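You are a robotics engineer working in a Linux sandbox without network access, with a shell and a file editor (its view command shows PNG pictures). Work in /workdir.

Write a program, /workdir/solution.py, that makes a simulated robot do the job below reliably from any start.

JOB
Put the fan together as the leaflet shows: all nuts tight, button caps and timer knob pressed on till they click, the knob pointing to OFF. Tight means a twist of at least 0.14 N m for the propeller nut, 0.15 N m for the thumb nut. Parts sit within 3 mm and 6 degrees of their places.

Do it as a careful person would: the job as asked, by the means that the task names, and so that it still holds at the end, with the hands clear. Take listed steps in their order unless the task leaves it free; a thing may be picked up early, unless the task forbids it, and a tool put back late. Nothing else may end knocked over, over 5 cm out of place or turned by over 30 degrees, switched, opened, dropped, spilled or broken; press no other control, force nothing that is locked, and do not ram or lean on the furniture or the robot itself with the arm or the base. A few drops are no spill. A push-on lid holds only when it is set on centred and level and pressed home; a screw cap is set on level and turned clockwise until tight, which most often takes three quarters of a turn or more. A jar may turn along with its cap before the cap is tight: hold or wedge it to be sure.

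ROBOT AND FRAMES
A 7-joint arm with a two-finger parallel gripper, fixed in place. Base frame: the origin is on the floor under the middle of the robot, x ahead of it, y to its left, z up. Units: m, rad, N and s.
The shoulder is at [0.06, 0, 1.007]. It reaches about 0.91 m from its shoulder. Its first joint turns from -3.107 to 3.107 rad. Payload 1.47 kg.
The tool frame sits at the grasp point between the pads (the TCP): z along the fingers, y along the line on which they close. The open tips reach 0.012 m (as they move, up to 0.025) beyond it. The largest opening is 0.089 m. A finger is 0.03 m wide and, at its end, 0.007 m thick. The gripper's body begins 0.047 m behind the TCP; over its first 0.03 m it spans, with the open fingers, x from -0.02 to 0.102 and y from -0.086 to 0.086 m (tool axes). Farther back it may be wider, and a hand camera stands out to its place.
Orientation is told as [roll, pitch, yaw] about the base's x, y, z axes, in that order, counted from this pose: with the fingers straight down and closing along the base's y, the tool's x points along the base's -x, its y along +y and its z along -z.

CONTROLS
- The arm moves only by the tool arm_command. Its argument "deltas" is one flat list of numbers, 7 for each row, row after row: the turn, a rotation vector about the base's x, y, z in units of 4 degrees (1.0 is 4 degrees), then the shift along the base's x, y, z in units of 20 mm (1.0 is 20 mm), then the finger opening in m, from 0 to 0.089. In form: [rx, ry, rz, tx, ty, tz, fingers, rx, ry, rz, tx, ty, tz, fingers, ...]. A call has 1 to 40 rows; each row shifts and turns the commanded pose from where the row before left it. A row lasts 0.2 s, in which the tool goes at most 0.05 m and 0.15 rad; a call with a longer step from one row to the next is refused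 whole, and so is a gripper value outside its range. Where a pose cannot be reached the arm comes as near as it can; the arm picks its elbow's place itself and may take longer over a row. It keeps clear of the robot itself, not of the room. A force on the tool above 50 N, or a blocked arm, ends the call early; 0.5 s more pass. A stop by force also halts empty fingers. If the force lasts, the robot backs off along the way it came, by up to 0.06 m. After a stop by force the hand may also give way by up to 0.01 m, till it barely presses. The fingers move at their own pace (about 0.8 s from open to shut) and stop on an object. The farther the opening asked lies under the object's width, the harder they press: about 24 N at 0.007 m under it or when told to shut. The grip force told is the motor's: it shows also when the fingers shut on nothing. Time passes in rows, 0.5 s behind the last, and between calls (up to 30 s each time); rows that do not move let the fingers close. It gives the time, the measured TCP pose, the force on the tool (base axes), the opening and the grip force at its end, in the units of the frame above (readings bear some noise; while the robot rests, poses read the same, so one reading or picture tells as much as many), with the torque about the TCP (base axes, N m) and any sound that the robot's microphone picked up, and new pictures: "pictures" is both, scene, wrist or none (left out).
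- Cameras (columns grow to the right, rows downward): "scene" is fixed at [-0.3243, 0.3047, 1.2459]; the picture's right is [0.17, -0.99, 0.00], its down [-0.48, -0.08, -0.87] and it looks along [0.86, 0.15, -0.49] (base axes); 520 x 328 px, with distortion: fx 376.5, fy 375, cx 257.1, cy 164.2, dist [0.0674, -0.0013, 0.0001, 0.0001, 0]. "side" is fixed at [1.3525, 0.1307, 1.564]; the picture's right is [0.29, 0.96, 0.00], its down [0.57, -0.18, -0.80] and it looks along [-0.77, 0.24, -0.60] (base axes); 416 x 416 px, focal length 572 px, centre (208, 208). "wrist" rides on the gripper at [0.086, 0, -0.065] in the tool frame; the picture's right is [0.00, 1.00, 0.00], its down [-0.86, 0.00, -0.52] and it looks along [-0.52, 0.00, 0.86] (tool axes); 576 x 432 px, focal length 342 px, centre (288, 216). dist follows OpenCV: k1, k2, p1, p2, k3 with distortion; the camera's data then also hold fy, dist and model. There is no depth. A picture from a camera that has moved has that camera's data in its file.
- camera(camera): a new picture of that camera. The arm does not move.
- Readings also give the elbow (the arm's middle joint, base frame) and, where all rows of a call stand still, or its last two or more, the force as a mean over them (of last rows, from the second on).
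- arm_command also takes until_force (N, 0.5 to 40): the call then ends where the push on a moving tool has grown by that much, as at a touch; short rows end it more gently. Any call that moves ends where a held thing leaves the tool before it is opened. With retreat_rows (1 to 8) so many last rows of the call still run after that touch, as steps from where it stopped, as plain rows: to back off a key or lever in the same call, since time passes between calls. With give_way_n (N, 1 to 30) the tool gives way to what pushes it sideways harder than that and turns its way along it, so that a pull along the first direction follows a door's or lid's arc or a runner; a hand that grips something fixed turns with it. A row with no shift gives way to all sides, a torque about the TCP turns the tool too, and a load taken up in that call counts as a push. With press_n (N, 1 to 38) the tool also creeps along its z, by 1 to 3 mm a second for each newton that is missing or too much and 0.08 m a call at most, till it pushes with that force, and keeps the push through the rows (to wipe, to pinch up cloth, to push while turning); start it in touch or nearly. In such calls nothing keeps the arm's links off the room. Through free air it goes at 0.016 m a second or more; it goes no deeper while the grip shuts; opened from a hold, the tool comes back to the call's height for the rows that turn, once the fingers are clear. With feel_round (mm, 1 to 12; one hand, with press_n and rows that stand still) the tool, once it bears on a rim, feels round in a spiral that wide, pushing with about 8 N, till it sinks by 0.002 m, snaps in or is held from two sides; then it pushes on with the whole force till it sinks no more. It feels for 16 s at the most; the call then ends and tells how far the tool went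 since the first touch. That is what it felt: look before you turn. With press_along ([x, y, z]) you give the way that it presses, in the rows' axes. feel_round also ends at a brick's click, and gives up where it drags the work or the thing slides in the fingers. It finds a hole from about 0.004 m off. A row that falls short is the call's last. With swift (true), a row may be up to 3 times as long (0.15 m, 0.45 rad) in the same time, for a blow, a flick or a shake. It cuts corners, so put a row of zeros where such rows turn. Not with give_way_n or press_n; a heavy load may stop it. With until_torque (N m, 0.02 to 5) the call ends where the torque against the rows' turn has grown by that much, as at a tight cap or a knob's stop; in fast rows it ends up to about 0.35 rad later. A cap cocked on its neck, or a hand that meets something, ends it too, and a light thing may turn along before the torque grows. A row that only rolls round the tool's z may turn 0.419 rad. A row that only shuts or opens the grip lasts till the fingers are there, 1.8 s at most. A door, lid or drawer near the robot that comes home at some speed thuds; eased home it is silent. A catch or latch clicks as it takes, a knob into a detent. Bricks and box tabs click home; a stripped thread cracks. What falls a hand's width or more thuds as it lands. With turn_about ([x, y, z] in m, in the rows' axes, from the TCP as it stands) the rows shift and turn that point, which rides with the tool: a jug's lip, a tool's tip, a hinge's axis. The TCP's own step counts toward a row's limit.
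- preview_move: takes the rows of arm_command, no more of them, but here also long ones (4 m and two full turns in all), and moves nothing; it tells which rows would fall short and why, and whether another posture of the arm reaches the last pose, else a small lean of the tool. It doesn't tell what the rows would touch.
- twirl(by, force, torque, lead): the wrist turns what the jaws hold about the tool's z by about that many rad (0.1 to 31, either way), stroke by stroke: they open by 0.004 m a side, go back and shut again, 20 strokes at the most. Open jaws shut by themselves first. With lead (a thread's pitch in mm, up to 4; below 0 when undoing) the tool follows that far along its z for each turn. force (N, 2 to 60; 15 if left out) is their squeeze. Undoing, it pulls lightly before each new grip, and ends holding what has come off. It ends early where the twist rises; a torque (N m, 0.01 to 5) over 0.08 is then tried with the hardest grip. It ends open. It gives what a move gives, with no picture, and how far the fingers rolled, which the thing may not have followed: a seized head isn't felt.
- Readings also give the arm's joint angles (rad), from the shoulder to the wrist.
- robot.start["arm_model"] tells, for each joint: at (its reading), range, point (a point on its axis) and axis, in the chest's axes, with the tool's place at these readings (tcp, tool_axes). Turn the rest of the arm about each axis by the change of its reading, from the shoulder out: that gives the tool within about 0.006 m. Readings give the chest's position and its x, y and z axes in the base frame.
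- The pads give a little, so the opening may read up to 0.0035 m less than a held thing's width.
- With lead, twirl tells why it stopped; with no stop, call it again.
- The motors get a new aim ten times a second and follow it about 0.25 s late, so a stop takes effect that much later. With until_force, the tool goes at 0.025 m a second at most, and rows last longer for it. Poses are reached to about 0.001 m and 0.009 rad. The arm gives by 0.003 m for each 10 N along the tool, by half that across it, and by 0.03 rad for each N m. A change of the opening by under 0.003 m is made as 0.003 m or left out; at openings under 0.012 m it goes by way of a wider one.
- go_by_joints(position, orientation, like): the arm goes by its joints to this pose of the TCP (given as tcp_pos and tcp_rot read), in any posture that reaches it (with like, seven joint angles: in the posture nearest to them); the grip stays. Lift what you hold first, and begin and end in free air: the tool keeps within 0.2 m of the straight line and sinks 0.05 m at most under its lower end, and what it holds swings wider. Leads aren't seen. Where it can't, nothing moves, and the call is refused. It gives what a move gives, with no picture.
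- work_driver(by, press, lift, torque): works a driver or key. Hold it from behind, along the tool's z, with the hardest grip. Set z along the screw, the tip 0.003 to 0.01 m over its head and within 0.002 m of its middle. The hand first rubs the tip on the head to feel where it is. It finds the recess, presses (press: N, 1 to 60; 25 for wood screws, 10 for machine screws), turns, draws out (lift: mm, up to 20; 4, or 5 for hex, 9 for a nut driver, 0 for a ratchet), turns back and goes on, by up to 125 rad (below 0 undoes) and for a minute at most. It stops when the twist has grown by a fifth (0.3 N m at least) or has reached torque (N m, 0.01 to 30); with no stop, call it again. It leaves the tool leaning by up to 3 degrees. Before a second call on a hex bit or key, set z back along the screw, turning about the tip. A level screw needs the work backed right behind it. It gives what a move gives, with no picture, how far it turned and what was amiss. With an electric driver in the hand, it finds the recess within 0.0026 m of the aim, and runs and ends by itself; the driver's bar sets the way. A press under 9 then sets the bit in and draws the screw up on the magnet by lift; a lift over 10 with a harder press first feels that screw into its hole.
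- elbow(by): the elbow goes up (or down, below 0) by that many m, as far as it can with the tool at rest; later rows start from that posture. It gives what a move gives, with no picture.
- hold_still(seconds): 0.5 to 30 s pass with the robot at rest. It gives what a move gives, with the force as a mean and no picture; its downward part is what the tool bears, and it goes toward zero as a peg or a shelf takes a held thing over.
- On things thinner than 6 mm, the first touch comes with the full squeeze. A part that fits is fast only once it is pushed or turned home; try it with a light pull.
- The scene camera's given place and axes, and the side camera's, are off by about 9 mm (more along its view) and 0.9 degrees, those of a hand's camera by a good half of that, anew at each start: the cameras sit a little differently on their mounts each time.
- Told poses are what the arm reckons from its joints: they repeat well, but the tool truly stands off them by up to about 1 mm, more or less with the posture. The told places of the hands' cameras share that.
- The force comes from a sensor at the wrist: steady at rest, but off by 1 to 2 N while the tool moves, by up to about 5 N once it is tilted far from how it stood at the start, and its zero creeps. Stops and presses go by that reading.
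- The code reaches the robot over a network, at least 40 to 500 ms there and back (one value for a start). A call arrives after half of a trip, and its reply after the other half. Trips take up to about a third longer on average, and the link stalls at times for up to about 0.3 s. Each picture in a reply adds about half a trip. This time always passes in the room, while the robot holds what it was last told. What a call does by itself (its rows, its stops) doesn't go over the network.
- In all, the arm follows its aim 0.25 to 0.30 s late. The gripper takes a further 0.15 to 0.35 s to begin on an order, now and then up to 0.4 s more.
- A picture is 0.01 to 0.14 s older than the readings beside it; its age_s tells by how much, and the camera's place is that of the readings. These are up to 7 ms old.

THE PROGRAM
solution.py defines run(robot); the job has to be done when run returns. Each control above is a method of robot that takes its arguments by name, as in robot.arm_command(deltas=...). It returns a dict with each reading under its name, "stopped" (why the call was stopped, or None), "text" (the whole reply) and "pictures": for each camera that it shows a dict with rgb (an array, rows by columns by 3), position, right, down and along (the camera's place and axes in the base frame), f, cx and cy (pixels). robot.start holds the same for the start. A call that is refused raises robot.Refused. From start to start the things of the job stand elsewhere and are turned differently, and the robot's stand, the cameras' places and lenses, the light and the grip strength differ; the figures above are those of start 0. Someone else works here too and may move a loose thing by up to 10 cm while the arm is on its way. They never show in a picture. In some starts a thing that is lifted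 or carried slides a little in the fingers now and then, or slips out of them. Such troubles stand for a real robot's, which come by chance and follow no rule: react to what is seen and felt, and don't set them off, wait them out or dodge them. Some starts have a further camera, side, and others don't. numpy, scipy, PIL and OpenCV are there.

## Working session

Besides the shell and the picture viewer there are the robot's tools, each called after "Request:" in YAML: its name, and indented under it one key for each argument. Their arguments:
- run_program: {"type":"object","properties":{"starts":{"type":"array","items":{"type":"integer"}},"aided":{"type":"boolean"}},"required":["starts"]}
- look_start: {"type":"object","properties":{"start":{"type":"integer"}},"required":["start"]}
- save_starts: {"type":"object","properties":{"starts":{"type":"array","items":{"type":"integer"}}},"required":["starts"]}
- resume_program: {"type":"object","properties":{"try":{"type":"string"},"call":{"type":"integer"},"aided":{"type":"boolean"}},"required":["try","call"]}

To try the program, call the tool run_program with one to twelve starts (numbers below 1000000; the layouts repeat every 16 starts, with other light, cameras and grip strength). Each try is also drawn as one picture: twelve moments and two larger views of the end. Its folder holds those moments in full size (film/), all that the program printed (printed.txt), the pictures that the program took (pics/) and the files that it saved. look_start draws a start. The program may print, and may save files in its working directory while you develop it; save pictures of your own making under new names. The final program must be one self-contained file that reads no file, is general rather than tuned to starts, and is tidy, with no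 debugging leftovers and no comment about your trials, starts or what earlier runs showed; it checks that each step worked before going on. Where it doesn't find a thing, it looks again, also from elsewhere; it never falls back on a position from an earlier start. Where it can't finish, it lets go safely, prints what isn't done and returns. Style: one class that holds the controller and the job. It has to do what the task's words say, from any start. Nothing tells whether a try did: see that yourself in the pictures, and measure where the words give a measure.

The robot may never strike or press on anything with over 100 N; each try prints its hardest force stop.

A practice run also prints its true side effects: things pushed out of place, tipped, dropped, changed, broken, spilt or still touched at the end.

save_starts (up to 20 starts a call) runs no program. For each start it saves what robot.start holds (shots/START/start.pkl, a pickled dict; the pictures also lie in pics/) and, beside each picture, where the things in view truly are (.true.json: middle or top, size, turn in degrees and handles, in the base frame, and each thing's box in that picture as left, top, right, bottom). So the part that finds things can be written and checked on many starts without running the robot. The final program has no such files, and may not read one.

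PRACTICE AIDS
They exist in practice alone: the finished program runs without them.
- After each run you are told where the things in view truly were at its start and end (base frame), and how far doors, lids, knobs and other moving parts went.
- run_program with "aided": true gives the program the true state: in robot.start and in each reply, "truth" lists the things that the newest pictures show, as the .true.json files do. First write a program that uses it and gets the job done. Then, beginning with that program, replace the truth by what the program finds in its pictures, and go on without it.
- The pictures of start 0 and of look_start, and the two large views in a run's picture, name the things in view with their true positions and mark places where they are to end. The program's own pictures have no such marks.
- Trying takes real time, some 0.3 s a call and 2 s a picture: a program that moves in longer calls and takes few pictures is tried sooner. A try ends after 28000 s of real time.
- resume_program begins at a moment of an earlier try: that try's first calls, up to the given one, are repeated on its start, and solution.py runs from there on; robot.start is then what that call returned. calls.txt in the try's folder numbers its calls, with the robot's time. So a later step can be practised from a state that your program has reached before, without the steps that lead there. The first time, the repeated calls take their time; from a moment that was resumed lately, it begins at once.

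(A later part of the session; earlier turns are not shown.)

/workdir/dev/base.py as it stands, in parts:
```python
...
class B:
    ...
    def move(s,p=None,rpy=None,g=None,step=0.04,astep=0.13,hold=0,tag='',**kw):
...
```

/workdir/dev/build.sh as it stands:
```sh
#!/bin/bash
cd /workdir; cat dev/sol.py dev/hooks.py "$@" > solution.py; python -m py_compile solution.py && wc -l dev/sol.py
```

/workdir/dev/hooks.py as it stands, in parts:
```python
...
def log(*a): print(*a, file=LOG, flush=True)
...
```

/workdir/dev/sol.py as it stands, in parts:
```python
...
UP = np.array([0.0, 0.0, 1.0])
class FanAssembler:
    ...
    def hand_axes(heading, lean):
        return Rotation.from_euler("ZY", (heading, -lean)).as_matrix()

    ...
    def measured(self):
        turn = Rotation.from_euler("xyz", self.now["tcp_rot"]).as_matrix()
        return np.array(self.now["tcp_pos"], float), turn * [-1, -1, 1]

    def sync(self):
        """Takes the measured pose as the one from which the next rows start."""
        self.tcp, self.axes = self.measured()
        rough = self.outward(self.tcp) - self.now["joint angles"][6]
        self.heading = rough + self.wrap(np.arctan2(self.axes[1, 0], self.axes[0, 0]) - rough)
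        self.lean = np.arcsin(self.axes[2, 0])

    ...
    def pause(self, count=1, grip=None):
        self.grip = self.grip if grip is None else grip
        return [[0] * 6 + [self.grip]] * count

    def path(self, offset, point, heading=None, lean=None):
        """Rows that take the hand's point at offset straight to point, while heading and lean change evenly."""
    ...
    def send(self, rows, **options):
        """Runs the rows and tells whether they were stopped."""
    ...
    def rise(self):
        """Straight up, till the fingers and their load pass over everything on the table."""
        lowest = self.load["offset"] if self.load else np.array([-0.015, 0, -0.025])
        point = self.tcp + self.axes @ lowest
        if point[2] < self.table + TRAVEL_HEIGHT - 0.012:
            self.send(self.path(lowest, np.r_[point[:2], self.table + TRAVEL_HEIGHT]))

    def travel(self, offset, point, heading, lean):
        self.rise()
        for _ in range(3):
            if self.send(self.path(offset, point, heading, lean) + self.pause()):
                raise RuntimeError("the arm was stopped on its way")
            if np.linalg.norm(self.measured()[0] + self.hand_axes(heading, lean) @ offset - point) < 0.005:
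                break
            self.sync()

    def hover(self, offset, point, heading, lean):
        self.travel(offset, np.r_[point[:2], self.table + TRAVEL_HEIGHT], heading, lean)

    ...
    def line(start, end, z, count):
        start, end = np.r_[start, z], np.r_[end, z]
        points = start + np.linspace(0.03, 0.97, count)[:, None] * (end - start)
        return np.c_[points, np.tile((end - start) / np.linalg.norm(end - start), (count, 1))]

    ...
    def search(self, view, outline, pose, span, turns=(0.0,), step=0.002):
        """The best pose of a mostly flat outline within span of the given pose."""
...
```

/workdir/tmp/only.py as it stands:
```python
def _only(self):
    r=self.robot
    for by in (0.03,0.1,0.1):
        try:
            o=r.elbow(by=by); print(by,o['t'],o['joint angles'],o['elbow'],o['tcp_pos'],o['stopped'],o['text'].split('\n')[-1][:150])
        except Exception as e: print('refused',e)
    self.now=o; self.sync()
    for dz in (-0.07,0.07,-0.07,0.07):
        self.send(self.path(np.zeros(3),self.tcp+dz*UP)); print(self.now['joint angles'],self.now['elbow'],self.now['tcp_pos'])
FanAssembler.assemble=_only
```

```bash
cd /workdir && python - <<'E'
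s=open('dev/sol.py').read()
old=s[s.index("    def travel(self"):s.index("    def hover(self")]
new='''    def unwind_shoulder(self):
        """The elbow creeps round the shoulder from move to move. This turns it back before joint 1 is at its end."""
        self.sync()
        self.send(self.path(np.zeros(3), self.tcp + 0.06 * UP))
        outward, joints = self.outward(self.tcp), self.now["joint angles"]
        like = [outward - 0.8, 0.2, 0.8, joints[3], 0.2, joints[5], outward - self.heading]
        try:
            self.now = self.robot.go_by_joints(position=self.now["tcp_pos"], orientation=self.now["tcp_rot"],
                                               like=np.array(like).tolist())
        except self.robot.Refused as refusal:
            print(refusal)

    def travel(self, offset, point, heading, lean):
        self.rise()
        for attempt in range(3):
            if self.send(self.path(offset, point, heading, lean) + self.pause()):
                raise RuntimeError("the arm was stopped on its way")
            if attempt < 2 and abs(self.now["joint angles"][0]) > 2.4:
                self.unwind_shoulder()
            elif np.linalg.norm(self.measured()[0] + self.hand_axes(heading, lean) @ offset - point) < 0.005:
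                break
            self.sync()

'''
open('dev/sol.py','w').write(s.replace(old,new))
E
: > tmp/only.py; dev/build.sh; for s in 74 76; do grep -n -B8 -A6 "stopped on its way" runs/035_start$s/log.txt | tr -d "'" | cut -c1-250 | head -24; echo; done
```

```text
1051 dev/sol.py
```

Request:
run_program:
  starts: [73,78]
  aided: true

```text
start 73: the program ran to its end; ended at 1000 s after 387 calls; force stops 0; side effects: none; picture: runs/038_start73/film.png
truly, at the start (base frame, m): shaft spacer middle [0.218, 0.362, 0.745], turned -21.0 degrees; orange propeller middle [0.501, 0.382, 0.75], turned 0.0 degrees; front grille middle [0.523, 0.557, 0.757], turned 3.0 degrees; propeller nut middle [0.357, 0.316, 0.748], turned -84.0 degrees; thumb nut middle [0.032, 0.494, 0.751], turned -72.0 degrees; thumb nut middle [0.255, 0.317, 0.751], turned -15.0 degrees; thumb nut middle [0.098, 0.391, 0.751], turned -65.0 degrees; thumb nut middle [0.316, 0.363, 0.751], turned 173.0 degrees; red button cap middle [0.063, 0.324, 0.747], turned 130.0 degrees; white button cap middle [0.613, 0.421, 0.747], turned 59.0 degrees; blue button cap middle [0.403, 0.373, 0.747], turned 70.0 degrees; timer knob middle [0.123, 0.303, 0.749], turned -69.0 degrees; fan housing middle [0.263, 0.515, 0.781], turned 0.0 degrees
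truly, at the end (base frame, m): shaft spacer middle [0.237, 0.515, 0.773], turned -15.0 degrees; orange propeller middle [0.236, 0.518, 0.788], turned 30.0 degrees; front grille middle [0.237, 0.516, 0.823], turned 0.0 degrees; propeller nut middle [0.237, 0.515, 0.806], turned 109.0 degrees; thumb nut middle [0.166, 0.587, 0.821], turned -27.0 degrees; thumb nut middle [0.165, 0.445, 0.821], turned 112.0 degrees; thumb nut middle [0.308, 0.586, 0.821], turned 24.0 degrees; thumb nut middle [0.307, 0.444, 0.821], turned -83.0 degrees; red button cap middle [0.353, 0.517, 0.816], turned 117.0 degrees; white button cap middle [0.353, 0.482, 0.816], turned 97.0 degrees; blue button cap middle [0.352, 0.447, 0.816], turned 57.0 degrees; timer knob middle [0.353, 0.567, 0.818], turned -1.0 degrees; fan housing middle [0.264, 0.515, 0.781], turned 0.0 degrees; leaflet middle [0.335, 0.744, 0.873], turned 0.0 degrees; glass chimney middle [0.045, 0.58, 0.802], turned 0.0 degrees; smoke cap middle [0.04, 0.44, 0.754], turned 0.0 degrees
done 12 sim 999.7 real 1589

start 78: the program ran to its end; ended at 1035 s after 398 calls; force stops 0; side effects: none; picture: runs/038_start78/film.png
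truly, at the start (base frame, m): shaft spacer middle [0.037, 0.296, 0.745], turned 15.0 degrees; orange propeller middle [0.653, 0.356, 0.75], turned 158.0 degrees; front grille middle [0.55, 0.563, 0.757], turned 0.0 degrees; propeller nut middle [0.11, 0.341, 0.748], turned -32.0 degrees; thumb nut middle [0.226, 0.382, 0.751], turned 115.0 degrees; thumb nut middle [0.133, 0.518, 0.751], turned 135.0 degrees; thumb nut middle [0.444, 0.328, 0.751], turned 53.0 degrees; thumb nut middle [0.499, 0.336, 0.751], turned -72.0 degrees; red button cap middle [0.15, 0.471, 0.747], turned 62.0 degrees; white button cap middle [0.355, 0.303, 0.747], turned 111.0 degrees; blue button cap middle [0.446, 0.394, 0.747], turned 69.0 degrees; timer knob middle [0.374, 0.371, 0.749], turned 151.0 degrees; glass chimney middle [0.095, 0.58, 0.802], turned 0.0 degrees; smoke cap middle [0.09, 0.44, 0.754], turned 0.0 degrees; lamp tank middle [-0.056, 0.51, 0.773], turned 0.0 degrees; filler cap middle [0.045, 0.36, 0.748], turned 0.0 degrees
truly, at the end (base frame, m): shaft spacer middle [0.29, 0.519, 0.773], turned -12.0 degrees; orange propeller middle [0.29, 0.517, 0.788], turned -167.0 degrees; front grille middle [0.29, 0.519, 0.823], turned -1.0 degrees; propeller nut middle [0.29, 0.519, 0.806], turned 118.0 degrees; thumb nut middle [0.22, 0.591, 0.821], turned -127.0 degrees; thumb nut middle [0.218, 0.449, 0.821], turned -118.0 degrees; thumb nut middle [0.36, 0.447, 0.821], turned 173.0 degrees; thumb nut middle [0.362, 0.589, 0.821], turned 60.0 degrees; red button cap middle [0.406, 0.52, 0.816], turned 61.0 degrees; white button cap middle [0.405, 0.485, 0.816], turned 143.0 degrees; blue button cap middle [0.405, 0.45, 0.816], turned 30.0 degrees; timer knob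 middle [0.407, 0.57, 0.818], turned -2.0 degrees; fan housing middle [0.317, 0.519, 0.781], turned -1.0 degrees; leaflet middle [0.385, 0.744, 0.873], turned 0.0 degrees; glass chimney middle [0.095, 0.58, 0.802], turned 0.0 degrees; smoke cap middle [0.09, 0.44, 0.754], turned 0.0 degrees
done 12 sim 1035.0 real 1609
```

```bash
cd /workdir; cat > dev/jplot.py <<'E'
import sys,re,numpy as np,cv2
ims=[]
for r in sys.argv[1:]:
    L=open(f'runs/{r}/log.txt').read().split('\n')
    D=[(float(l.split()[1]),eval(re.search(r' J (\[.*?\])',l)[1]),'like' in l) for l in L if ' J [' in l]
    im=np.full((330,1200,3),255,np.uint8)
    for v in (-3.05,0,3.05): cv2.line(im,(0,int(165-50*v)),(1200,int(165-50*v)),(200,200,200))
    for j,c in ((0,(0,0,255)),(1,(0,160,0)),(2,(255,0,0)),(6,(150,150,150))):
        cv2.polylines(im,[np.array([(t*1.1,165-50*q[j]) for t,q,_ in D],np.int32)],False,c)
    for t,q,u in D:
        if u: cv2.line(im,(int(t*1.1),0),(int(t*1.1),330),(0,0,0))
    ims.append(im)
cv2.imwrite('tmp/a.png',np.vstack(ims))
E
python dev/jplot.py 038_start73 038_start78; grep -h -B2 -A1 like runs/038*/log.txt | tr -d "'" | sed -E 's/\{.*\}//' | cut -c1-230 | head -24;  for s in 74 76; do cat runs/035_start$s/printed.txt; grep -n "STOP" runs/035_start$s/log.txt | grep -v "torque grew\|changed by" | tr -d "'" | cut -c1-280; done
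```

```text
  #136 314.9 20  p [0.165, 0.4444, 0.9213] r [0.002, 0.004, 0.59] F [0.4, 0.5, -0.2] T 0.0 op 0.0363 0.1 J [3.05, -0.76, -1.47, 2.11, -0.8, 1.25, -1.8]  
  #137 316.1 2  p [0.1654, 0.444, 0.9812] r [-0.002, 0.002, 0.59] F [0.1, 0.1, -0.4] T -0.01 op 0.0363 0.0 J [3.02, -0.74, -1.35, 2.0, -0.73, 1.4, -1.83]  
  #138 319.6 0  p [0.1652, 0.444, 0.9815] r [-0.005, 0.004, 0.59] F [0.2, 0.4, -0.4] T -0.01 op 0.0363 0.1 J [0.79, -0.06, 0.53, 2.05, 0.03, 1.14, -2.42]  
  #139 320.9 3  p [0.1655, 0.4439, 0.9209] r [0.002, -0.004, 0.599] F [0.3, 0.3, -0.4] T 0.0 op 0.0363 0.1 J [0.8, 0.0, 0.54, 2.17, -0.0, 0.96, -2.4]  
--
  #149 349.4 20  p [0.2176, 0.449, 0.9218] r [-0.001, 0.004, 0.487] F [0.8, 0.3, 0.1] T 0.0 op 0.0364 0.1 J [3.03, -0.79, -1.52, 2.03, -0.83, 1.29, -1.8]  
  #150 350.7 2  p [0.2183, 0.4495, 0.9823] r [-0.001, 0.002, 0.487] F [0.3, 0.5, 0.6] T 0.0 op 0.0364 0.1 J [3.01, -0.76, -1.41, 1.92, -0.76, 1.42, -1.83]  
  #151 354.4 0  p [0.2188, 0.4496, 0.9821] r [-0.001, 0.005, 0.487] F [0.6, 0.0, 0.1] T 0.0 op 0.0364 0.0 J [0.77, 0.02, 0.47, 1.97, -0.01, 1.15, -2.39]  
  #152 355.8 3  p [0.2186, 0.4489, 0.9225] r [0.002, -0.005, 0.487] F [0.4, 0.4, 0.0] T 0.01 op 0.0364 0.0 J [0.77, 0.07, 0.47, 2.1, -0.04, 0.97, -2.37]  
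the arm was stopped on its way
done 12 sim 1051.5 real 1866
89:  #55 107.9 12 {press_n: 10, feel_round: 4} p [0.285, 0.5653, 0.8165] r [-0.004, 0.115, -1.951] F [0.0, -0.6, 0.9] T 0.01 op 0.036 21.7 STOP stopped in row 12: it sank and bears again, or is held from  the tool went since the first touch: [0.0, -0.0007, -0.0199]
317:  #181 436.1 12 {press_n: 10, feel_round: 4} p [0.3561, 0.6353, 0.8517] r [0.009, 0.196, -0.503] F [0.7, 0.2, 0.0] T -0.02 op 0.0231 20.7 STOP stopped in row 12: it sank and bears again, or is held from  the tool went since the first touch: [0.0, -0.0019, -0.0078]
641:  #360 922.4 14  p [0.4398, 0.5637, 0.9137] r [0.0, 0.007, 2.923] F [0.0, -0.6, -0.3] T 0.01 op 0.024 0.0 STOP stopped in row 9: the held thing left the tool; the commande heard: thud
the arm was stopped on its way
done 12 sim 1117.6 real 2099
229:  #132 290.1 12 {press_n: 10, feel_round: 4} p [0.2127, 0.5425, 0.8524] r [-0.002, -0.014, 0.552] F [0.6, 0.3, 0.9] T 0.02 op 0.0233 27.7 STOP stopped in row 12: it sank and bears again, or is held from  the tool went since the first touch: [-0.0029, -0.0019, -0.0077]
473:  #283 769.6 22  p [0.2624, 0.4848, 0.9229] r [0.0, -0.005, -1.456] F [0.3, -0.2, -0.1] T 0.0 op 0.0144 0.0 STOP stopped in row 5: the held thing left the tool; the commande heard: thud
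526:  #315 831.7 12 {press_n: 10, feel_round: 4} p [0.2118, 0.6831, 0.8517] r [-0.004, -0.022, 0.606] F [0.1, 1.1, 0.7] T -0.03 op 0.0248 23.7 STOP stopped in row 12: it sank and bears again, or is held from  the tool went since the first touch: [-0.003, -0.002, -0.0078]
```

View /workdir/tmp/a.png

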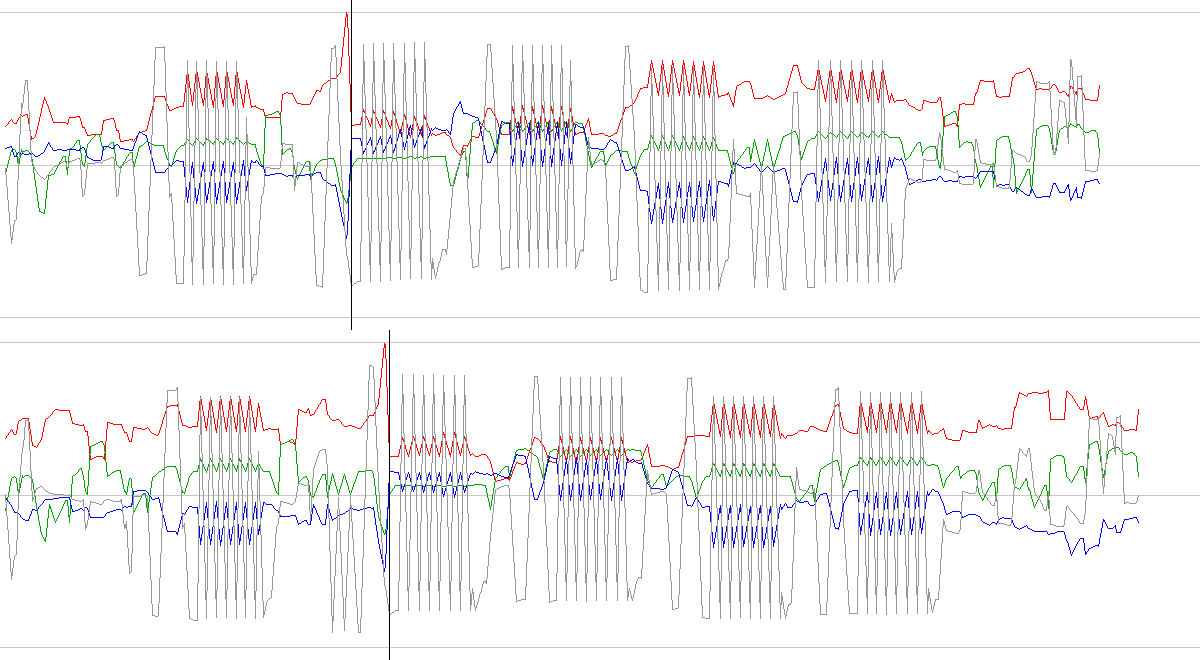

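```bash
cd /workdir && sed -i 's/raise RuntimeError("the arm was stopped on its way")/raise RuntimeError(self.now["stopped"])/' dev/sol.py && dev/build.sh
```

```text
1051 dev/sol.py
```

Request:
run_program:
  starts: [98,100,102,111,96,97,99,101,103,104,105,107]

```text
start 98: the program ran to its end; ended at 976 s after 421 calls; force stops 0; side effects: none; picture: runs/039_start98/film.png
truly, at the start (base frame, m): shaft spacer middle [0.06, 0.371, 0.745], turned 87.0 degrees; orange propeller middle [0.542, 0.419, 0.75], turned 80.0 degrees; front grille middle [0.5, 0.613, 0.757], turned 0.0 degrees; propeller nut middle [0.054, 0.422, 0.748], turned 26.0 degrees; thumb nut middle [0.152, 0.342, 0.751], turned -89.0 degrees; thumb nut middle [0.107, 0.505, 0.751], turned 101.0 degrees; thumb nut middle [0.126, 0.424, 0.751], turned 158.0 degrees; thumb nut middle [0.228, 0.364, 0.751], turned -6.0 degrees; red button cap middle [0.418, 0.424, 0.747], turned 156.0 degrees; white button cap middle [0.433, 0.49, 0.747], turned 14.0 degrees; blue button cap middle [0.259, 0.425, 0.747], turned 22.0 degrees; timer knob middle [0.398, 0.374, 0.749], turned 71.0 degrees; filler cap middle [-0.005, 0.41, 0.748], turned 0.0 degrees; cork seal middle [-0.075, 0.41, 0.744], turned 0.0 degrees; smoke cap middle [0.04, 0.49, 0.754], turned 0.0 degrees; burner collar middle [-0.165, 0.41, 0.753], turned 0.0 degrees
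truly, at the end (base frame, m): shaft spacer middle [0.237, 0.566, 0.773], turned 49.0 degrees; orange propeller middle [0.235, 0.565, 0.788], turned 111.0 degrees; front grille middle [0.237, 0.566, 0.823], turned 0.0 degrees; propeller nut middle [0.236, 0.566, 0.806], turned 179.0 degrees; thumb nut middle [0.165, 0.637, 0.821], turned 16.0 degrees; thumb nut middle [0.307, 0.637, 0.821], turned 111.0 degrees; thumb nut middle [0.166, 0.495, 0.821], turned -116.0 degrees; thumb nut middle [0.308, 0.495, 0.821], turned 90.0 degrees; red button cap middle [0.352, 0.568, 0.816], turned -179.0 degrees; white button cap middle [0.353, 0.533, 0.816], turned 57.0 degrees; blue button cap middle [0.353, 0.498, 0.816], turned -17.0 degrees; timer knob middle [0.352, 0.618, 0.818], turned -1.0 degrees; fan housing middle [0.264, 0.566, 0.781], turned 0.0 degrees; leaflet middle [0.335, 0.794, 0.873], turned 0.0 degrees; glass chimney middle [0.045, 0.63, 0.802], turned 0.0 degrees; smoke cap middle [0.04, 0.49, 0.754], turned 0.0 degrees
done 12 sim 976.3 real 2009

start 100: the program ran to its end; ended at 1160 s after 436 calls; force stops 0; side effects: none; picture: runs/039_start100/film.png
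truly, at the start (base frame, m): shaft spacer middle [0.275, 0.415, 0.745], turned -131.0 degrees; orange propeller middle [0.573, 0.472, 0.75], turned 93.0 degrees; front grille middle [0.5, 0.663, 0.757], turned 0.0 degrees; propeller nut middle [0.353, 0.472, 0.748], turned 16.0 degrees; thumb nut middle [0.103, 0.602, 0.751], turned -130.0 degrees; thumb nut middle [0.048, 0.431, 0.751], turned -150.0 degrees; thumb nut middle [0.264, 0.47, 0.751], turned -19.0 degrees; thumb nut middle [0.123, 0.417, 0.751], turned 62.0 degrees; red button cap middle [0.2, 0.421, 0.747], turned 169.0 degrees; white button cap middle [0.406, 0.391, 0.747], turned -161.0 degrees; blue button cap middle [0.158, 0.475, 0.747], turned 10.0 degrees; timer knob middle [0.448, 0.465, 0.749], turned 139.0 degrees
truly, at the end (base frame, m): shaft spacer middle [0.236, 0.618, 0.773], turned -121.0 degrees; orange propeller middle [0.234, 0.617, 0.788], turned 123.0 degrees; front grille middle [0.236, 0.619, 0.823], turned -1.0 degrees; propeller nut middle [0.236, 0.618, 0.806], turned -165.0 degrees; thumb nut middle [0.164, 0.548, 0.821], turned -109.0 degrees; thumb nut middle [0.306, 0.546, 0.821], turned -83.0 degrees; thumb nut middle [0.308, 0.688, 0.821], turned 4.0 degrees; thumb nut middle [0.166, 0.69, 0.821], turned 163.0 degrees; red button cap middle [0.352, 0.619, 0.816], turned 179.0 degrees; white button cap middle [0.352, 0.584, 0.816], turned -137.0 degrees; blue button cap middle [0.351, 0.549, 0.817], turned -1.0 degrees; timer knob middle [0.353, 0.669, 0.818], turned -2.0 degrees; fan housing middle [0.264, 0.618, 0.781], turned -1.0 degrees; leaflet middle [0.335, 0.844, 0.873], turned 0.0 degrees; glass chimney middle [0.045, 0.68, 0.802], turned 0.0 degrees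; smoke cap middle [0.04, 0.54, 0.754], turned 0.0 degrees
done 12 sim 1159.9 real 2485

start 102: the program ran to its end; ended at 1312 s after 573 calls; force stops 0; side effects: none; picture: runs/039_start102/film.png
truly, at the start (base frame, m): shaft spacer middle [0.137, 0.401, 0.745], turned 101.0 degrees; orange propeller middle [0.572, 0.403, 0.75], turned 165.0 degrees; front grille middle [0.5, 0.613, 0.757], turned 0.0 degrees; propeller nut middle [0.274, 0.368, 0.748], turned 6.0 degrees; thumb nut middle [0.298, 0.424, 0.751], turned 11.0 degrees; thumb nut middle [0.172, 0.444, 0.751], turned -7.0 degrees; thumb nut middle [0.448, 0.492, 0.751], turned -12.0 degrees; thumb nut middle [0.242, 0.416, 0.751], turned 114.0 degrees; red button cap middle [0.321, 0.349, 0.747], turned 169.0 degrees; white button cap middle [0.11, 0.545, 0.747], turned 156.0 degrees; blue button cap middle [0.086, 0.49, 0.747], turned -91.0 degrees; timer knob middle [0.383, 0.346, 0.749], turned 111.0 degrees; fan housing middle [0.263, 0.565, 0.781], turned 0.0 degrees; smoke cap middle [0.04, 0.49, 0.754], turned 0.0 degrees; glass chimney middle [0.045, 0.63, 0.802], turned 0.0 degrees; filler cap middle [-0.005, 0.41, 0.748], turned 0.0 degrees
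truly, at the end (base frame, m): shaft spacer middle [0.234, 0.564, 0.773], turned 95.0 degrees; orange propeller middle [0.233, 0.562, 0.788], turned -161.0 degrees; front grille middle [0.233, 0.564, 0.823], turned 0.0 degrees; propeller nut middle [0.234, 0.564, 0.806], turned 180.0 degrees; thumb nut middle [0.304, 0.492, 0.821], turned 113.0 degrees; thumb nut middle [0.305, 0.634, 0.821], turned 88.0 degrees; thumb nut middle [0.163, 0.635, 0.821], turned 117.0 degrees; thumb nut middle [0.162, 0.493, 0.821], turned -133.0 degrees; red button cap middle [0.35, 0.567, 0.82], turned -174.0 degrees; white button cap middle [0.349, 0.53, 0.816], turned 56.0 degrees; blue button cap middle [0.349, 0.495, 0.816], turned 149.0 degrees; timer knob middle [0.383, 0.346, 0.749], turned 111.0 degrees; fan housing middle [0.261, 0.563, 0.781], turned 0.0 degrees; leaflet middle [0.335, 0.796, 0.873], turned 0.0 degrees; glass chimney middle [0.045, 0.63, 0.802], turned 0.0 degrees; smoke cap middle [0.04, 0.49, 0.754], turned 0.0 degrees
the grille does not lie straight in the fingers
the red cap was not found
the red cap was not found
the red cap was not found
the red cap was not found
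the red cap was not found
Not done: red cap, knob - the red cap is not home
done 10 sim 1312.1 real 2516

start 111: the program ran to its end; ended at 1135 s after 413 calls; force stops 0; side effects: none; picture: runs/039_start111/film.png
truly, at the start (base frame, m): shaft spacer middle [0.295, 0.426, 0.745], turned 27.0 degrees; orange propeller middle [0.628, 0.462, 0.75], turned -10.0 degrees; front grille middle [0.6, 0.663, 0.757], turned 0.0 degrees; propeller nut middle [0.345, 0.433, 0.748], turned 136.0 degrees; thumb nut middle [0.136, 0.41, 0.751], turned 161.0 degrees; thumb nut middle [0.439, 0.484, 0.751], turned 98.0 degrees; thumb nut middle [0.153, 0.462, 0.751], turned -155.0 degrees; thumb nut middle [0.291, 0.484, 0.751], turned 23.0 degrees; red button cap middle [0.207, 0.438, 0.747], turned 96.0 degrees; white button cap middle [0.246, 0.437, 0.747], turned -113.0 degrees; blue button cap middle [0.377, 0.483, 0.747], turned 97.0 degrees; timer knob middle [0.5, 0.431, 0.749], turned 32.0 degrees; filler cap middle [0.095, 0.46, 0.748], turned 0.0 degrees; cork seal middle [0.025, 0.46, 0.744], turned 0.0 degrees; burner collar middle [-0.065, 0.46, 0.753], turned 0.0 degrees; smoke cap middle [0.14, 0.54, 0.754], turned 0.0 degrees
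truly, at the end (base frame, m): shaft spacer middle [0.336, 0.614, 0.773], turned 54.0 degrees; orange propeller middle [0.336, 0.616, 0.788], turned 17.0 degrees; front grille middle [0.335, 0.614, 0.823], turned 0.0 degrees; propeller nut middle [0.335, 0.613, 0.806], turned -44.0 degrees; thumb nut middle [0.406, 0.542, 0.821], turned -115.0 degrees; thumb nut middle [0.265, 0.685, 0.821], turned 123.0 degrees; thumb nut middle [0.407, 0.684, 0.821], turned -155.0 degrees; thumb nut middle [0.264, 0.543, 0.821], turned 125.0 degrees; red button cap middle [0.452, 0.615, 0.816], turned 93.0 degrees; white button cap middle [0.451, 0.58, 0.816], turned -71.0 degrees; blue button cap middle [0.451, 0.545, 0.816], turned -148.0 degrees; timer knob middle [0.452, 0.665, 0.818], turned -1.0 degrees; fan housing middle [0.363, 0.613, 0.781], turned 0.0 degrees; leaflet middle [0.449, 0.849, 0.873], turned 1.0 degrees; glass chimney middle [0.145, 0.68, 0.802], turned 0.0 degrees; smoke cap middle [0.14, 0.54, 0.754], turned 0.0 degrees
done 12 sim 1135.1 real 2581

start 96: the program ran to its end; ended at 966 s after 392 calls; force stops 0; side effects: none; picture: runs/039_start96/film.png
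truly, at the start (base frame, m): shaft spacer middle [0.297, 0.386, 0.745], turned 95.0 degrees; orange propeller middle [0.645, 0.419, 0.75], turned 39.0 degrees; front grille middle [0.55, 0.613, 0.757], turned 0.0 degrees; propeller nut middle [0.393, 0.44, 0.748], turned -11.0 degrees; thumb nut middle [0.141, 0.345, 0.751], turned -76.0 degrees; thumb nut middle [0.112, 0.423, 0.751], turned -170.0 degrees; thumb nut middle [0.336, 0.437, 0.751], turned 101.0 degrees; thumb nut middle [0.193, 0.384, 0.751], turned 174.0 degrees; red button cap middle [0.257, 0.37, 0.747], turned -173.0 degrees; white button cap middle [0.144, 0.483, 0.747], turned 65.0 degrees; blue button cap middle [0.469, 0.465, 0.747], turned 134.0 degrees; timer knob middle [0.438, 0.382, 0.749], turned 83.0 degrees; glass chimney middle [0.095, 0.63, 0.802], turned 0.0 degrees; smoke cap middle [0.09, 0.49, 0.754], turned 0.0 degrees; fan housing middle [0.313, 0.565, 0.781], turned 0.0 degrees; filler cap middle [0.045, 0.41, 0.748], turned 0.0 degrees
truly, at the end (base frame, m): shaft spacer middle [0.285, 0.564, 0.773], turned 104.0 degrees; orange propeller middle [0.283, 0.566, 0.788], turned 73.0 degrees; front grille middle [0.285, 0.566, 0.823], turned -1.0 degrees; propeller nut middle [0.284, 0.565, 0.806], turned 142.0 degrees; thumb nut middle [0.214, 0.636, 0.821], turned 22.0 degrees; thumb nut middle [0.356, 0.636, 0.821], turned -76.0 degrees; thumb nut middle [0.213, 0.494, 0.821], turned -161.0 degrees; thumb nut middle [0.355, 0.494, 0.821], turned -95.0 degrees; red button cap middle [0.4, 0.566, 0.816], turned -160.0 degrees; white button cap middle [0.4, 0.531, 0.816], turned -8.0 degrees; blue button cap middle [0.4, 0.496, 0.816], turned 163.0 degrees; timer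 knob middle [0.401, 0.616, 0.818], turned -1.0 degrees; fan housing middle [0.312, 0.565, 0.781], turned 0.0 degrees; leaflet middle [0.384, 0.795, 0.873], turned 0.0 degrees; glass chimney middle [0.095, 0.63, 0.802], turned 0.0 degrees; smoke cap middle [0.09, 0.49, 0.754], turned 0.0 degrees
done 12 sim 965.6 real 1994

start 97: the program ran to its end; ended at 1262 s after 452 calls; force stops 0; side effects: none; picture: runs/039_start97/film.png
truly, at the start (base frame, m): shaft spacer middle [0.262, 0.456, 0.745], turned -172.0 degrees; orange propeller middle [0.638, 0.484, 0.75], turned -105.0 degrees; front grille middle [0.554, 0.686, 0.757], turned 2.0 degrees; propeller nut middle [0.093, 0.481, 0.748], turned -150.0 degrees; thumb nut middle [0.509, 0.467, 0.751], turned -148.0 degrees; thumb nut middle [0.139, 0.65, 0.751], turned 141.0 degrees; thumb nut middle [0.355, 0.439, 0.751], turned 80.0 degrees; thumb nut middle [0.169, 0.508, 0.751], turned -109.0 degrees; red button cap middle [0.283, 0.537, 0.747], turned 9.0 degrees; white button cap middle [0.468, 0.556, 0.747], turned 17.0 degrees; blue button cap middle [0.15, 0.583, 0.747], turned 166.0 degrees; timer knob middle [0.397, 0.514, 0.749], turned -111.0 degrees
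truly, at the end (base frame, m): shaft spacer middle [0.283, 0.665, 0.773], turned -169.0 degrees; orange propeller middle [0.285, 0.665, 0.788], turned -73.0 degrees; front grille middle [0.282, 0.664, 0.823], turned 0.0 degrees; propeller nut middle [0.282, 0.664, 0.806], turned -10.0 degrees; thumb nut middle [0.212, 0.593, 0.821], turned -17.0 degrees; thumb nut middle [0.353, 0.735, 0.821], turned 159.0 degrees; thumb nut middle [0.211, 0.735, 0.821], turned 117.0 degrees; thumb nut middle [0.354, 0.593, 0.821], turned -24.0 degrees; red button cap middle [0.398, 0.667, 0.816], turned 5.0 degrees; white button cap middle [0.398, 0.632, 0.816], turned 71.0 degrees; blue button cap middle [0.399, 0.597, 0.816], turned 159.0 degrees; timer knob middle [0.398, 0.717, 0.818], turned 0.0 degrees; fan housing middle [0.31, 0.664, 0.781], turned 0.0 degrees; leaflet middle [0.385, 0.894, 0.873], turned 0.0 degrees; glass chimney middle [0.095, 0.73, 0.802], turned 0.0 degrees; smoke cap middle [0.09, 0.59, 0.754], turned 0.0 degrees
done 12 sim 1261.7 real 2705

start 99: the program ran to its end; ended at 1074 s after 494 calls; force stops 0; side effects: none; picture: runs/039_start99/film.png
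truly, at the start (base frame, m): shaft spacer middle [0.355, 0.431, 0.745], turned -101.0 degrees; orange propeller middle [0.633, 0.423, 0.75], turned -28.0 degrees; front grille middle [0.55, 0.613, 0.757], turned 0.0 degrees; propeller nut middle [0.247, 0.431, 0.748], turned 151.0 degrees; thumb nut middle [0.405, 0.388, 0.751], turned 177.0 degrees; thumb nut middle [0.308, 0.436, 0.751], turned 79.0 degrees; thumb nut middle [0.177, 0.411, 0.751], turned -118.0 degrees; thumb nut middle [0.11, 0.428, 0.751], turned -155.0 degrees; red button cap middle [0.292, 0.378, 0.747], turned 9.0 degrees; white button cap middle [0.465, 0.345, 0.747], turned 119.0 degrees; blue button cap middle [0.252, 0.382, 0.747], turned 78.0 degrees; timer knob middle [0.496, 0.415, 0.749], turned 18.0 degrees
truly, at the end (base frame, m): shaft spacer middle [0.286, 0.565, 0.773], turned -113.0 degrees; orange propeller middle [0.286, 0.567, 0.788], turned 2.0 degrees; front grille middle [0.286, 0.565, 0.823], turned 0.0 degrees; propeller nut middle [0.285, 0.564, 0.806], turned -42.0 degrees; thumb nut middle [0.433, 0.434, 0.75], turned 161.0 degrees; thumb nut middle [0.356, 0.493, 0.821], turned 159.0 degrees; thumb nut middle [0.214, 0.494, 0.821], turned -26.0 degrees; thumb nut middle [0.357, 0.635, 0.821], turned -72.0 degrees; red button cap middle [0.292, 0.378, 0.747], turned 9.0 degrees; white button cap middle [0.465, 0.345, 0.747], turned 119.0 degrees; blue button cap middle [0.252, 0.382, 0.747], turned 78.0 degrees; timer knob middle [0.496, 0.415, 0.749], turned 18.0 degrees; fan housing middle [0.313, 0.564, 0.781], turned 0.0 degrees; glass chimney middle [0.095, 0.63, 0.802], turned 0.0 degrees; smoke cap middle [0.09, 0.49, 0.754], turned 0.0 degrees; filler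 cap middle [0.045, 0.41, 0.748], turned 0.0 degrees
the thumb nut was not found
the thumb nut was not found
the thumb nut was not found
the thumb nut was not found
the thumb nut was not found
the thumb nut was not found
Not done: thumb nut, blue cap, white cap, red cap, knob - the thumb nut is not home
done 7 sim 1074.2 real 2061

start 101: the program ran to its end; ended at 1143 s after 400 calls; force stops 0; side effects: none; picture: runs/039_start101/film.png
truly, at the start (base frame, m): shaft spacer middle [0.456, 0.408, 0.745], turned -2.0 degrees; orange propeller middle [0.66, 0.403, 0.75], turned -80.0 degrees; front grille middle [0.615, 0.591, 0.757], turned 3.0 degrees; propeller nut middle [0.259, 0.371, 0.748], turned 14.0 degrees; thumb nut middle [0.151, 0.436, 0.751], turned 107.0 degrees; thumb nut middle [0.32, 0.36, 0.751], turned -86.0 degrees; thumb nut middle [0.52, 0.367, 0.751], turned -50.0 degrees; thumb nut middle [0.213, 0.372, 0.751], turned 172.0 degrees; red button cap middle [0.537, 0.423, 0.747], turned 114.0 degrees; white button cap middle [0.207, 0.51, 0.747], turned 84.0 degrees; blue button cap middle [0.279, 0.422, 0.747], turned 118.0 degrees; timer knob middle [0.363, 0.426, 0.749], turned 52.0 degrees; glass chimney middle [0.145, 0.63, 0.802], turned 0.0 degrees; smoke cap middle [0.14, 0.49, 0.754], turned 0.0 degrees; lamp tank middle [-0.006, 0.56, 0.773], turned 0.0 degrees; filler cap middle [0.095, 0.41, 0.748], turned 0.0 degrees
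truly, at the end (base frame, m): shaft spacer middle [0.335, 0.566, 0.773], turned 16.0 degrees; orange propeller middle [0.337, 0.567, 0.788], turned -50.0 degrees; front grille middle [0.335, 0.566, 0.823], turned 0.0 degrees; propeller nut middle [0.335, 0.566, 0.806], turned -112.0 degrees; thumb nut middle [0.406, 0.494, 0.821], turned 176.0 degrees; thumb nut middle [0.264, 0.495, 0.821], turned 31.0 degrees; thumb nut middle [0.265, 0.637, 0.821], turned 90.0 degrees; thumb nut middle [0.407, 0.636, 0.821], turned -171.0 degrees; red button cap middle [0.452, 0.567, 0.816], turned 150.0 degrees; white button cap middle [0.451, 0.532, 0.816], turned -5.0 degrees; blue button cap middle [0.451, 0.497, 0.816], turned 69.0 degrees; timer knob middle [0.452, 0.617, 0.818], turned 1.0 degrees; fan housing middle [0.363, 0.566, 0.781], turned 0.0 degrees; leaflet middle [0.435, 0.794, 0.873], turned 0.0 degrees; glass chimney middle [0.145, 0.63, 0.802], turned 0.0 degrees; smoke cap middle [0.14, 0.49, 0.754], turned 0.0 degrees
done 12 sim 1142.1 real 2332

start 103: the program ran to its end; ended at 1068 s after 414 calls; force stops 0; side effects: none; picture: runs/039_start103/film.png
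truly, at the start (base frame, m): shaft spacer middle [0.192, 0.488, 0.745], turned 169.0 degrees; orange propeller middle [0.63, 0.429, 0.75], turned 1.0 degrees; front grille middle [0.595, 0.606, 0.757], turned -3.0 degrees; propeller nut middle [0.474, 0.362, 0.748], turned 142.0 degrees; thumb nut middle [0.227, 0.353, 0.751], turned 170.0 degrees; thumb nut middle [0.267, 0.415, 0.751], turned 71.0 degrees; thumb nut middle [0.378, 0.375, 0.751], turned 13.0 degrees; thumb nut middle [0.327, 0.344, 0.751], turned -41.0 degrees; red button cap middle [0.394, 0.425, 0.747], turned 150.0 degrees; white button cap middle [0.624, 0.335, 0.747], turned 107.0 degrees; blue button cap middle [0.182, 0.388, 0.747], turned -56.0 degrees; timer knob middle [0.513, 0.431, 0.749], turned 115.0 degrees; glass chimney middle [0.145, 0.63, 0.802], turned 0.0 degrees; smoke cap middle [0.14, 0.49, 0.754], turned 0.0 degrees; lamp tank middle [-0.006, 0.56, 0.773], turned 0.0 degrees; filler cap middle [0.095, 0.41, 0.748], turned 0.0 degrees
truly, at the end (base frame, m): shaft spacer middle [0.336, 0.565, 0.773], turned -138.0 degrees; orange propeller middle [0.336, 0.568, 0.788], turned 28.0 degrees; front grille middle [0.336, 0.565, 0.823], turned 0.0 degrees; propeller nut middle [0.336, 0.565, 0.806], turned -28.0 degrees; thumb nut middle [0.407, 0.636, 0.821], turned -162.0 degrees; thumb nut middle [0.265, 0.494, 0.821], turned -177.0 degrees; thumb nut middle [0.265, 0.636, 0.821], turned 140.0 degrees; thumb nut middle [0.407, 0.494, 0.821], turned 59.0 degrees; red button cap middle [0.452, 0.567, 0.816], turned 119.0 degrees; white button cap middle [0.452, 0.532, 0.816], turned 153.0 degrees; blue button cap middle [0.452, 0.497, 0.816], turned -116.0 degrees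; timer knob middle [0.452, 0.617, 0.818], turned 0.0 degrees; fan housing middle [0.364, 0.565, 0.781], turned 0.0 degrees; leaflet middle [0.435, 0.794, 0.873], turned 0.0 degrees; glass chimney middle [0.145, 0.63, 0.802], turned 0.0 degrees; smoke cap middle [0.14, 0.49, 0.754], turned 0.0 degrees
done 12 sim 1067.3 real 2250

start 104: the program ran to its end; ended at 1200 s after 427 calls; force stops 0; side effects: none; picture: runs/039_start104/film.png
truly, at the start (base frame, m): shaft spacer middle [0.429, 0.429, 0.745], turned -5.0 degrees; orange propeller middle [0.65, 0.478, 0.75], turned -74.0 degrees; front grille middle [0.6, 0.663, 0.757], turned 0.0 degrees; propeller nut middle [0.525, 0.457, 0.748], turned -4.0 degrees; thumb nut middle [0.314, 0.409, 0.751], turned -10.0 degrees; thumb nut middle [0.198, 0.561, 0.751], turned 35.0 degrees; thumb nut middle [0.357, 0.436, 0.751], turned 178.0 degrees; thumb nut middle [0.286, 0.459, 0.751], turned -85.0 degrees; red button cap middle [0.235, 0.453, 0.747], turned 84.0 degrees; white button cap middle [0.479, 0.468, 0.747], turned -71.0 degrees; blue button cap middle [0.353, 0.486, 0.747], turned 35.0 degrees; timer knob middle [0.408, 0.485, 0.749], turned 84.0 degrees; smoke cap middle [0.14, 0.54, 0.754], turned 0.0 degrees; filler cap middle [0.095, 0.46, 0.748], turned 0.0 degrees; glass chimney middle [0.145, 0.68, 0.802], turned 0.0 degrees; cork seal middle [0.025, 0.46, 0.744], turned 0.0 degrees
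truly, at the end (base frame, m): shaft spacer middle [0.335, 0.617, 0.773], turned 11.0 degrees; orange propeller middle [0.337, 0.617, 0.788], turned -47.0 degrees; front grille middle [0.336, 0.617, 0.823], turned -1.0 degrees; propeller nut middle [0.335, 0.617, 0.806], turned -159.0 degrees; thumb nut middle [0.406, 0.545, 0.821], turned 94.0 degrees; thumb nut middle [0.264, 0.546, 0.821], turned 177.0 degrees; thumb nut middle [0.407, 0.687, 0.821], turned -160.0 degrees; thumb nut middle [0.265, 0.688, 0.821], turned -77.0 degrees; red button cap middle [0.451, 0.618, 0.816], turned 78.0 degrees; white button cap middle [0.451, 0.583, 0.816], turned -47.0 degrees; blue button cap middle [0.451, 0.548, 0.816], turned 3.0 degrees; timer knob middle [0.452, 0.668, 0.818], turned 0.0 degrees; fan housing middle [0.363, 0.616, 0.781], turned 0.0 degrees; leaflet middle [0.435, 0.844, 0.873], turned 0.0 degrees; glass chimney middle [0.145, 0.68, 0.802], turned 0.0 degrees; smoke cap middle [0.14, 0.54, 0.754], turned 0.0 degrees
done 12 sim 1200.1 real 2539

start 105: the program ran to its end; ended at 739 s after 309 calls; force stops 0; side effects: fan case tipped; picture: runs/039_start105/film.png
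truly, at the start (base frame, m): shaft spacer middle [0.218, 0.362, 0.745], turned -21.0 degrees; orange propeller middle [0.501, 0.382, 0.75], turned 0.0 degrees; front grille middle [0.523, 0.557, 0.757], turned 3.0 degrees; propeller nut middle [0.357, 0.316, 0.748], turned -84.0 degrees; thumb nut middle [0.032, 0.494, 0.751], turned -72.0 degrees; thumb nut middle [0.255, 0.317, 0.751], turned -15.0 degrees; thumb nut middle [0.098, 0.391, 0.751], turned -65.0 degrees; thumb nut middle [0.316, 0.363, 0.751], turned 173.0 degrees; red button cap middle [0.063, 0.324, 0.747], turned 130.0 degrees; white button cap middle [0.613, 0.421, 0.747], turned 59.0 degrees; blue button cap middle [0.403, 0.373, 0.747], turned 70.0 degrees; timer knob middle [0.123, 0.303, 0.749], turned -69.0 degrees; smoke cap middle [0.04, 0.44, 0.754], turned 0.0 degrees; filler cap middle [-0.005, 0.36, 0.748], turned 0.0 degrees; glass chimney middle [0.045, 0.58, 0.802], turned 0.0 degrees; cork seal middle [-0.075, 0.36, 0.744], turned 0.0 degrees
truly, at the end (base frame, m): shaft spacer middle [0.326, 0.46, 0.829], turned 57.0 degrees; orange propeller middle [0.313, 0.467, 0.827], turned 57.0 degrees; front grille middle [0.284, 0.488, 0.83], turned 57.0 degrees; propeller nut middle [0.299, 0.478, 0.83], turned -123.0 degrees; thumb nut middle [0.164, 0.587, 0.751], turned 168.0 degrees; thumb nut middle [0.247, 0.427, 0.901], turned -123.0 degrees; thumb nut middle [0.325, 0.545, 0.901], turned 57.0 degrees; thumb nut middle [0.325, 0.545, 0.759], turned 57.0 degrees; red button cap middle [0.063, 0.324, 0.747], turned 130.0 degrees; white button cap middle [0.613, 0.421, 0.747], turned 59.0 degrees; blue button cap middle [0.403, 0.373, 0.747], turned 70.0 degrees; timer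 knob middle [0.123, 0.303, 0.749], turned -69.0 degrees; round reflector middle [-0.325, 0.59, 0.81], turned 0.0 degrees; lamp tank middle [-0.106, 0.51, 0.773], turned 0.0 degrees; reflector bracket middle [-0.265, 0.49, 0.753], turned 0.0 degrees; wick tube middle [-0.245, 0.59, 0.769], turned 0.0 degrees
it found no way there; nothing moved
it found no way there; nothing moved
Not done: thumb nut, blue cap, white cap, red cap, knob - the fan housing was not found
done 7 sim 738.7 real 1394

start 107: the program ran to its end; ended at 1023 s after 387 calls; force stops 0; side effects: none; picture: runs/039_start107/film.png
truly, at the start (base frame, m): shaft spacer middle [0.193, 0.37, 0.745], turned -50.0 degrees; orange propeller middle [0.672, 0.401, 0.75], turned -86.0 degrees; front grille middle [0.63, 0.611, 0.757], turned 0.0 degrees; propeller nut middle [0.491, 0.386, 0.748], turned 84.0 degrees; thumb nut middle [0.428, 0.423, 0.751], turned 105.0 degrees; thumb nut middle [0.369, 0.401, 0.751], turned -115.0 degrees; thumb nut middle [0.139, 0.332, 0.751], turned 176.0 degrees; thumb nut middle [0.137, 0.558, 0.751], turned 63.0 degrees; red button cap middle [0.531, 0.491, 0.747], turned 150.0 degrees; white button cap middle [0.496, 0.446, 0.747], turned -107.0 degrees; blue button cap middle [0.207, 0.433, 0.747], turned -43.0 degrees; timer knob middle [0.273, 0.438, 0.749], turned -95.0 degrees; burner collar middle [-0.065, 0.41, 0.753], turned 0.0 degrees; lamp tank middle [-0.006, 0.56, 0.773], turned 0.0 degrees; cork seal middle [0.025, 0.41, 0.744], turned 0.0 degrees; chimney holder middle [-0.155, 0.415, 0.747], turned 0.0 degrees
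truly, at the end (base frame, m): shaft spacer middle [0.337, 0.565, 0.773], turned -55.0 degrees; orange propeller middle [0.338, 0.565, 0.788], turned -48.0 degrees; front grille middle [0.337, 0.565, 0.823], turned 0.0 degrees; propeller nut middle [0.337, 0.565, 0.806], turned -88.0 degrees; thumb nut middle [0.266, 0.493, 0.821], turned -146.0 degrees; thumb nut middle [0.407, 0.636, 0.821], turned -88.0 degrees; thumb nut middle [0.265, 0.635, 0.821], turned -60.0 degrees; thumb nut middle [0.408, 0.494, 0.821], turned 131.0 degrees; red button cap middle [0.453, 0.567, 0.816], turned -161.0 degrees; white button cap middle [0.453, 0.532, 0.816], turned -118.0 degrees; blue button cap middle [0.453, 0.497, 0.816], turned -73.0 degrees; timer knob middle [0.452, 0.617, 0.818], turned 1.0 degrees; fan housing middle [0.364, 0.565, 0.781], turned 0.0 degrees; leaflet middle [0.435, 0.794, 0.873], turned 0.0 degrees; glass chimney middle [0.145, 0.63, 0.802], turned 0.0 degrees; smoke cap middle [0.14, 0.49, 0.754], turned 0.0 degrees
done 12 sim 1022.6 real 2148
```

```bash
cd /workdir; grep -n "like\|do_step\|out of reach\|heard" runs/039_start105/log.txt | tr -d "'" | sed -E 's/\{position.*\}/GBJ/' | cut -c1-250 | tail -42
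```

```text
32:>> do_step [spacer(0,0)] t 44.9
63:<< do_step  None 
64:>> do_step [propeller(0,0)] t 75.7
96:<< do_step  None 
97:>> do_step [propeller nut(0,0)] t 104.1
181:<< do_step  None 
182:>> do_step [grille(0,0)] t 234.1
214:<< do_step  None 
215:>> do_step [thumb nut(-0.071,-0.071)] t 265.1
252:  #143 313.9 0 GBJ p [0.1645, 0.4441, 0.9811] r [0.009, 0.0, 0.599] F [0.2, 0.2, 0.1] T 0.02 op 0.0365 0.0 J [0.79, -0.07, 0.53, 2.07, 0.04, 1.13, -2.44]  
298:<< do_step  None 
299:>> do_step [thumb nut(0.071,0.071)] t 398.5
380:<< do_step  None 
381:>> do_step [thumb nut(0.071,-0.071)] t 530.7
459:<< do_step  None 
460:>> do_step [thumb nut(-0.071,0.071)] t 659.8
524:!! do_step the fan housing was not found
```

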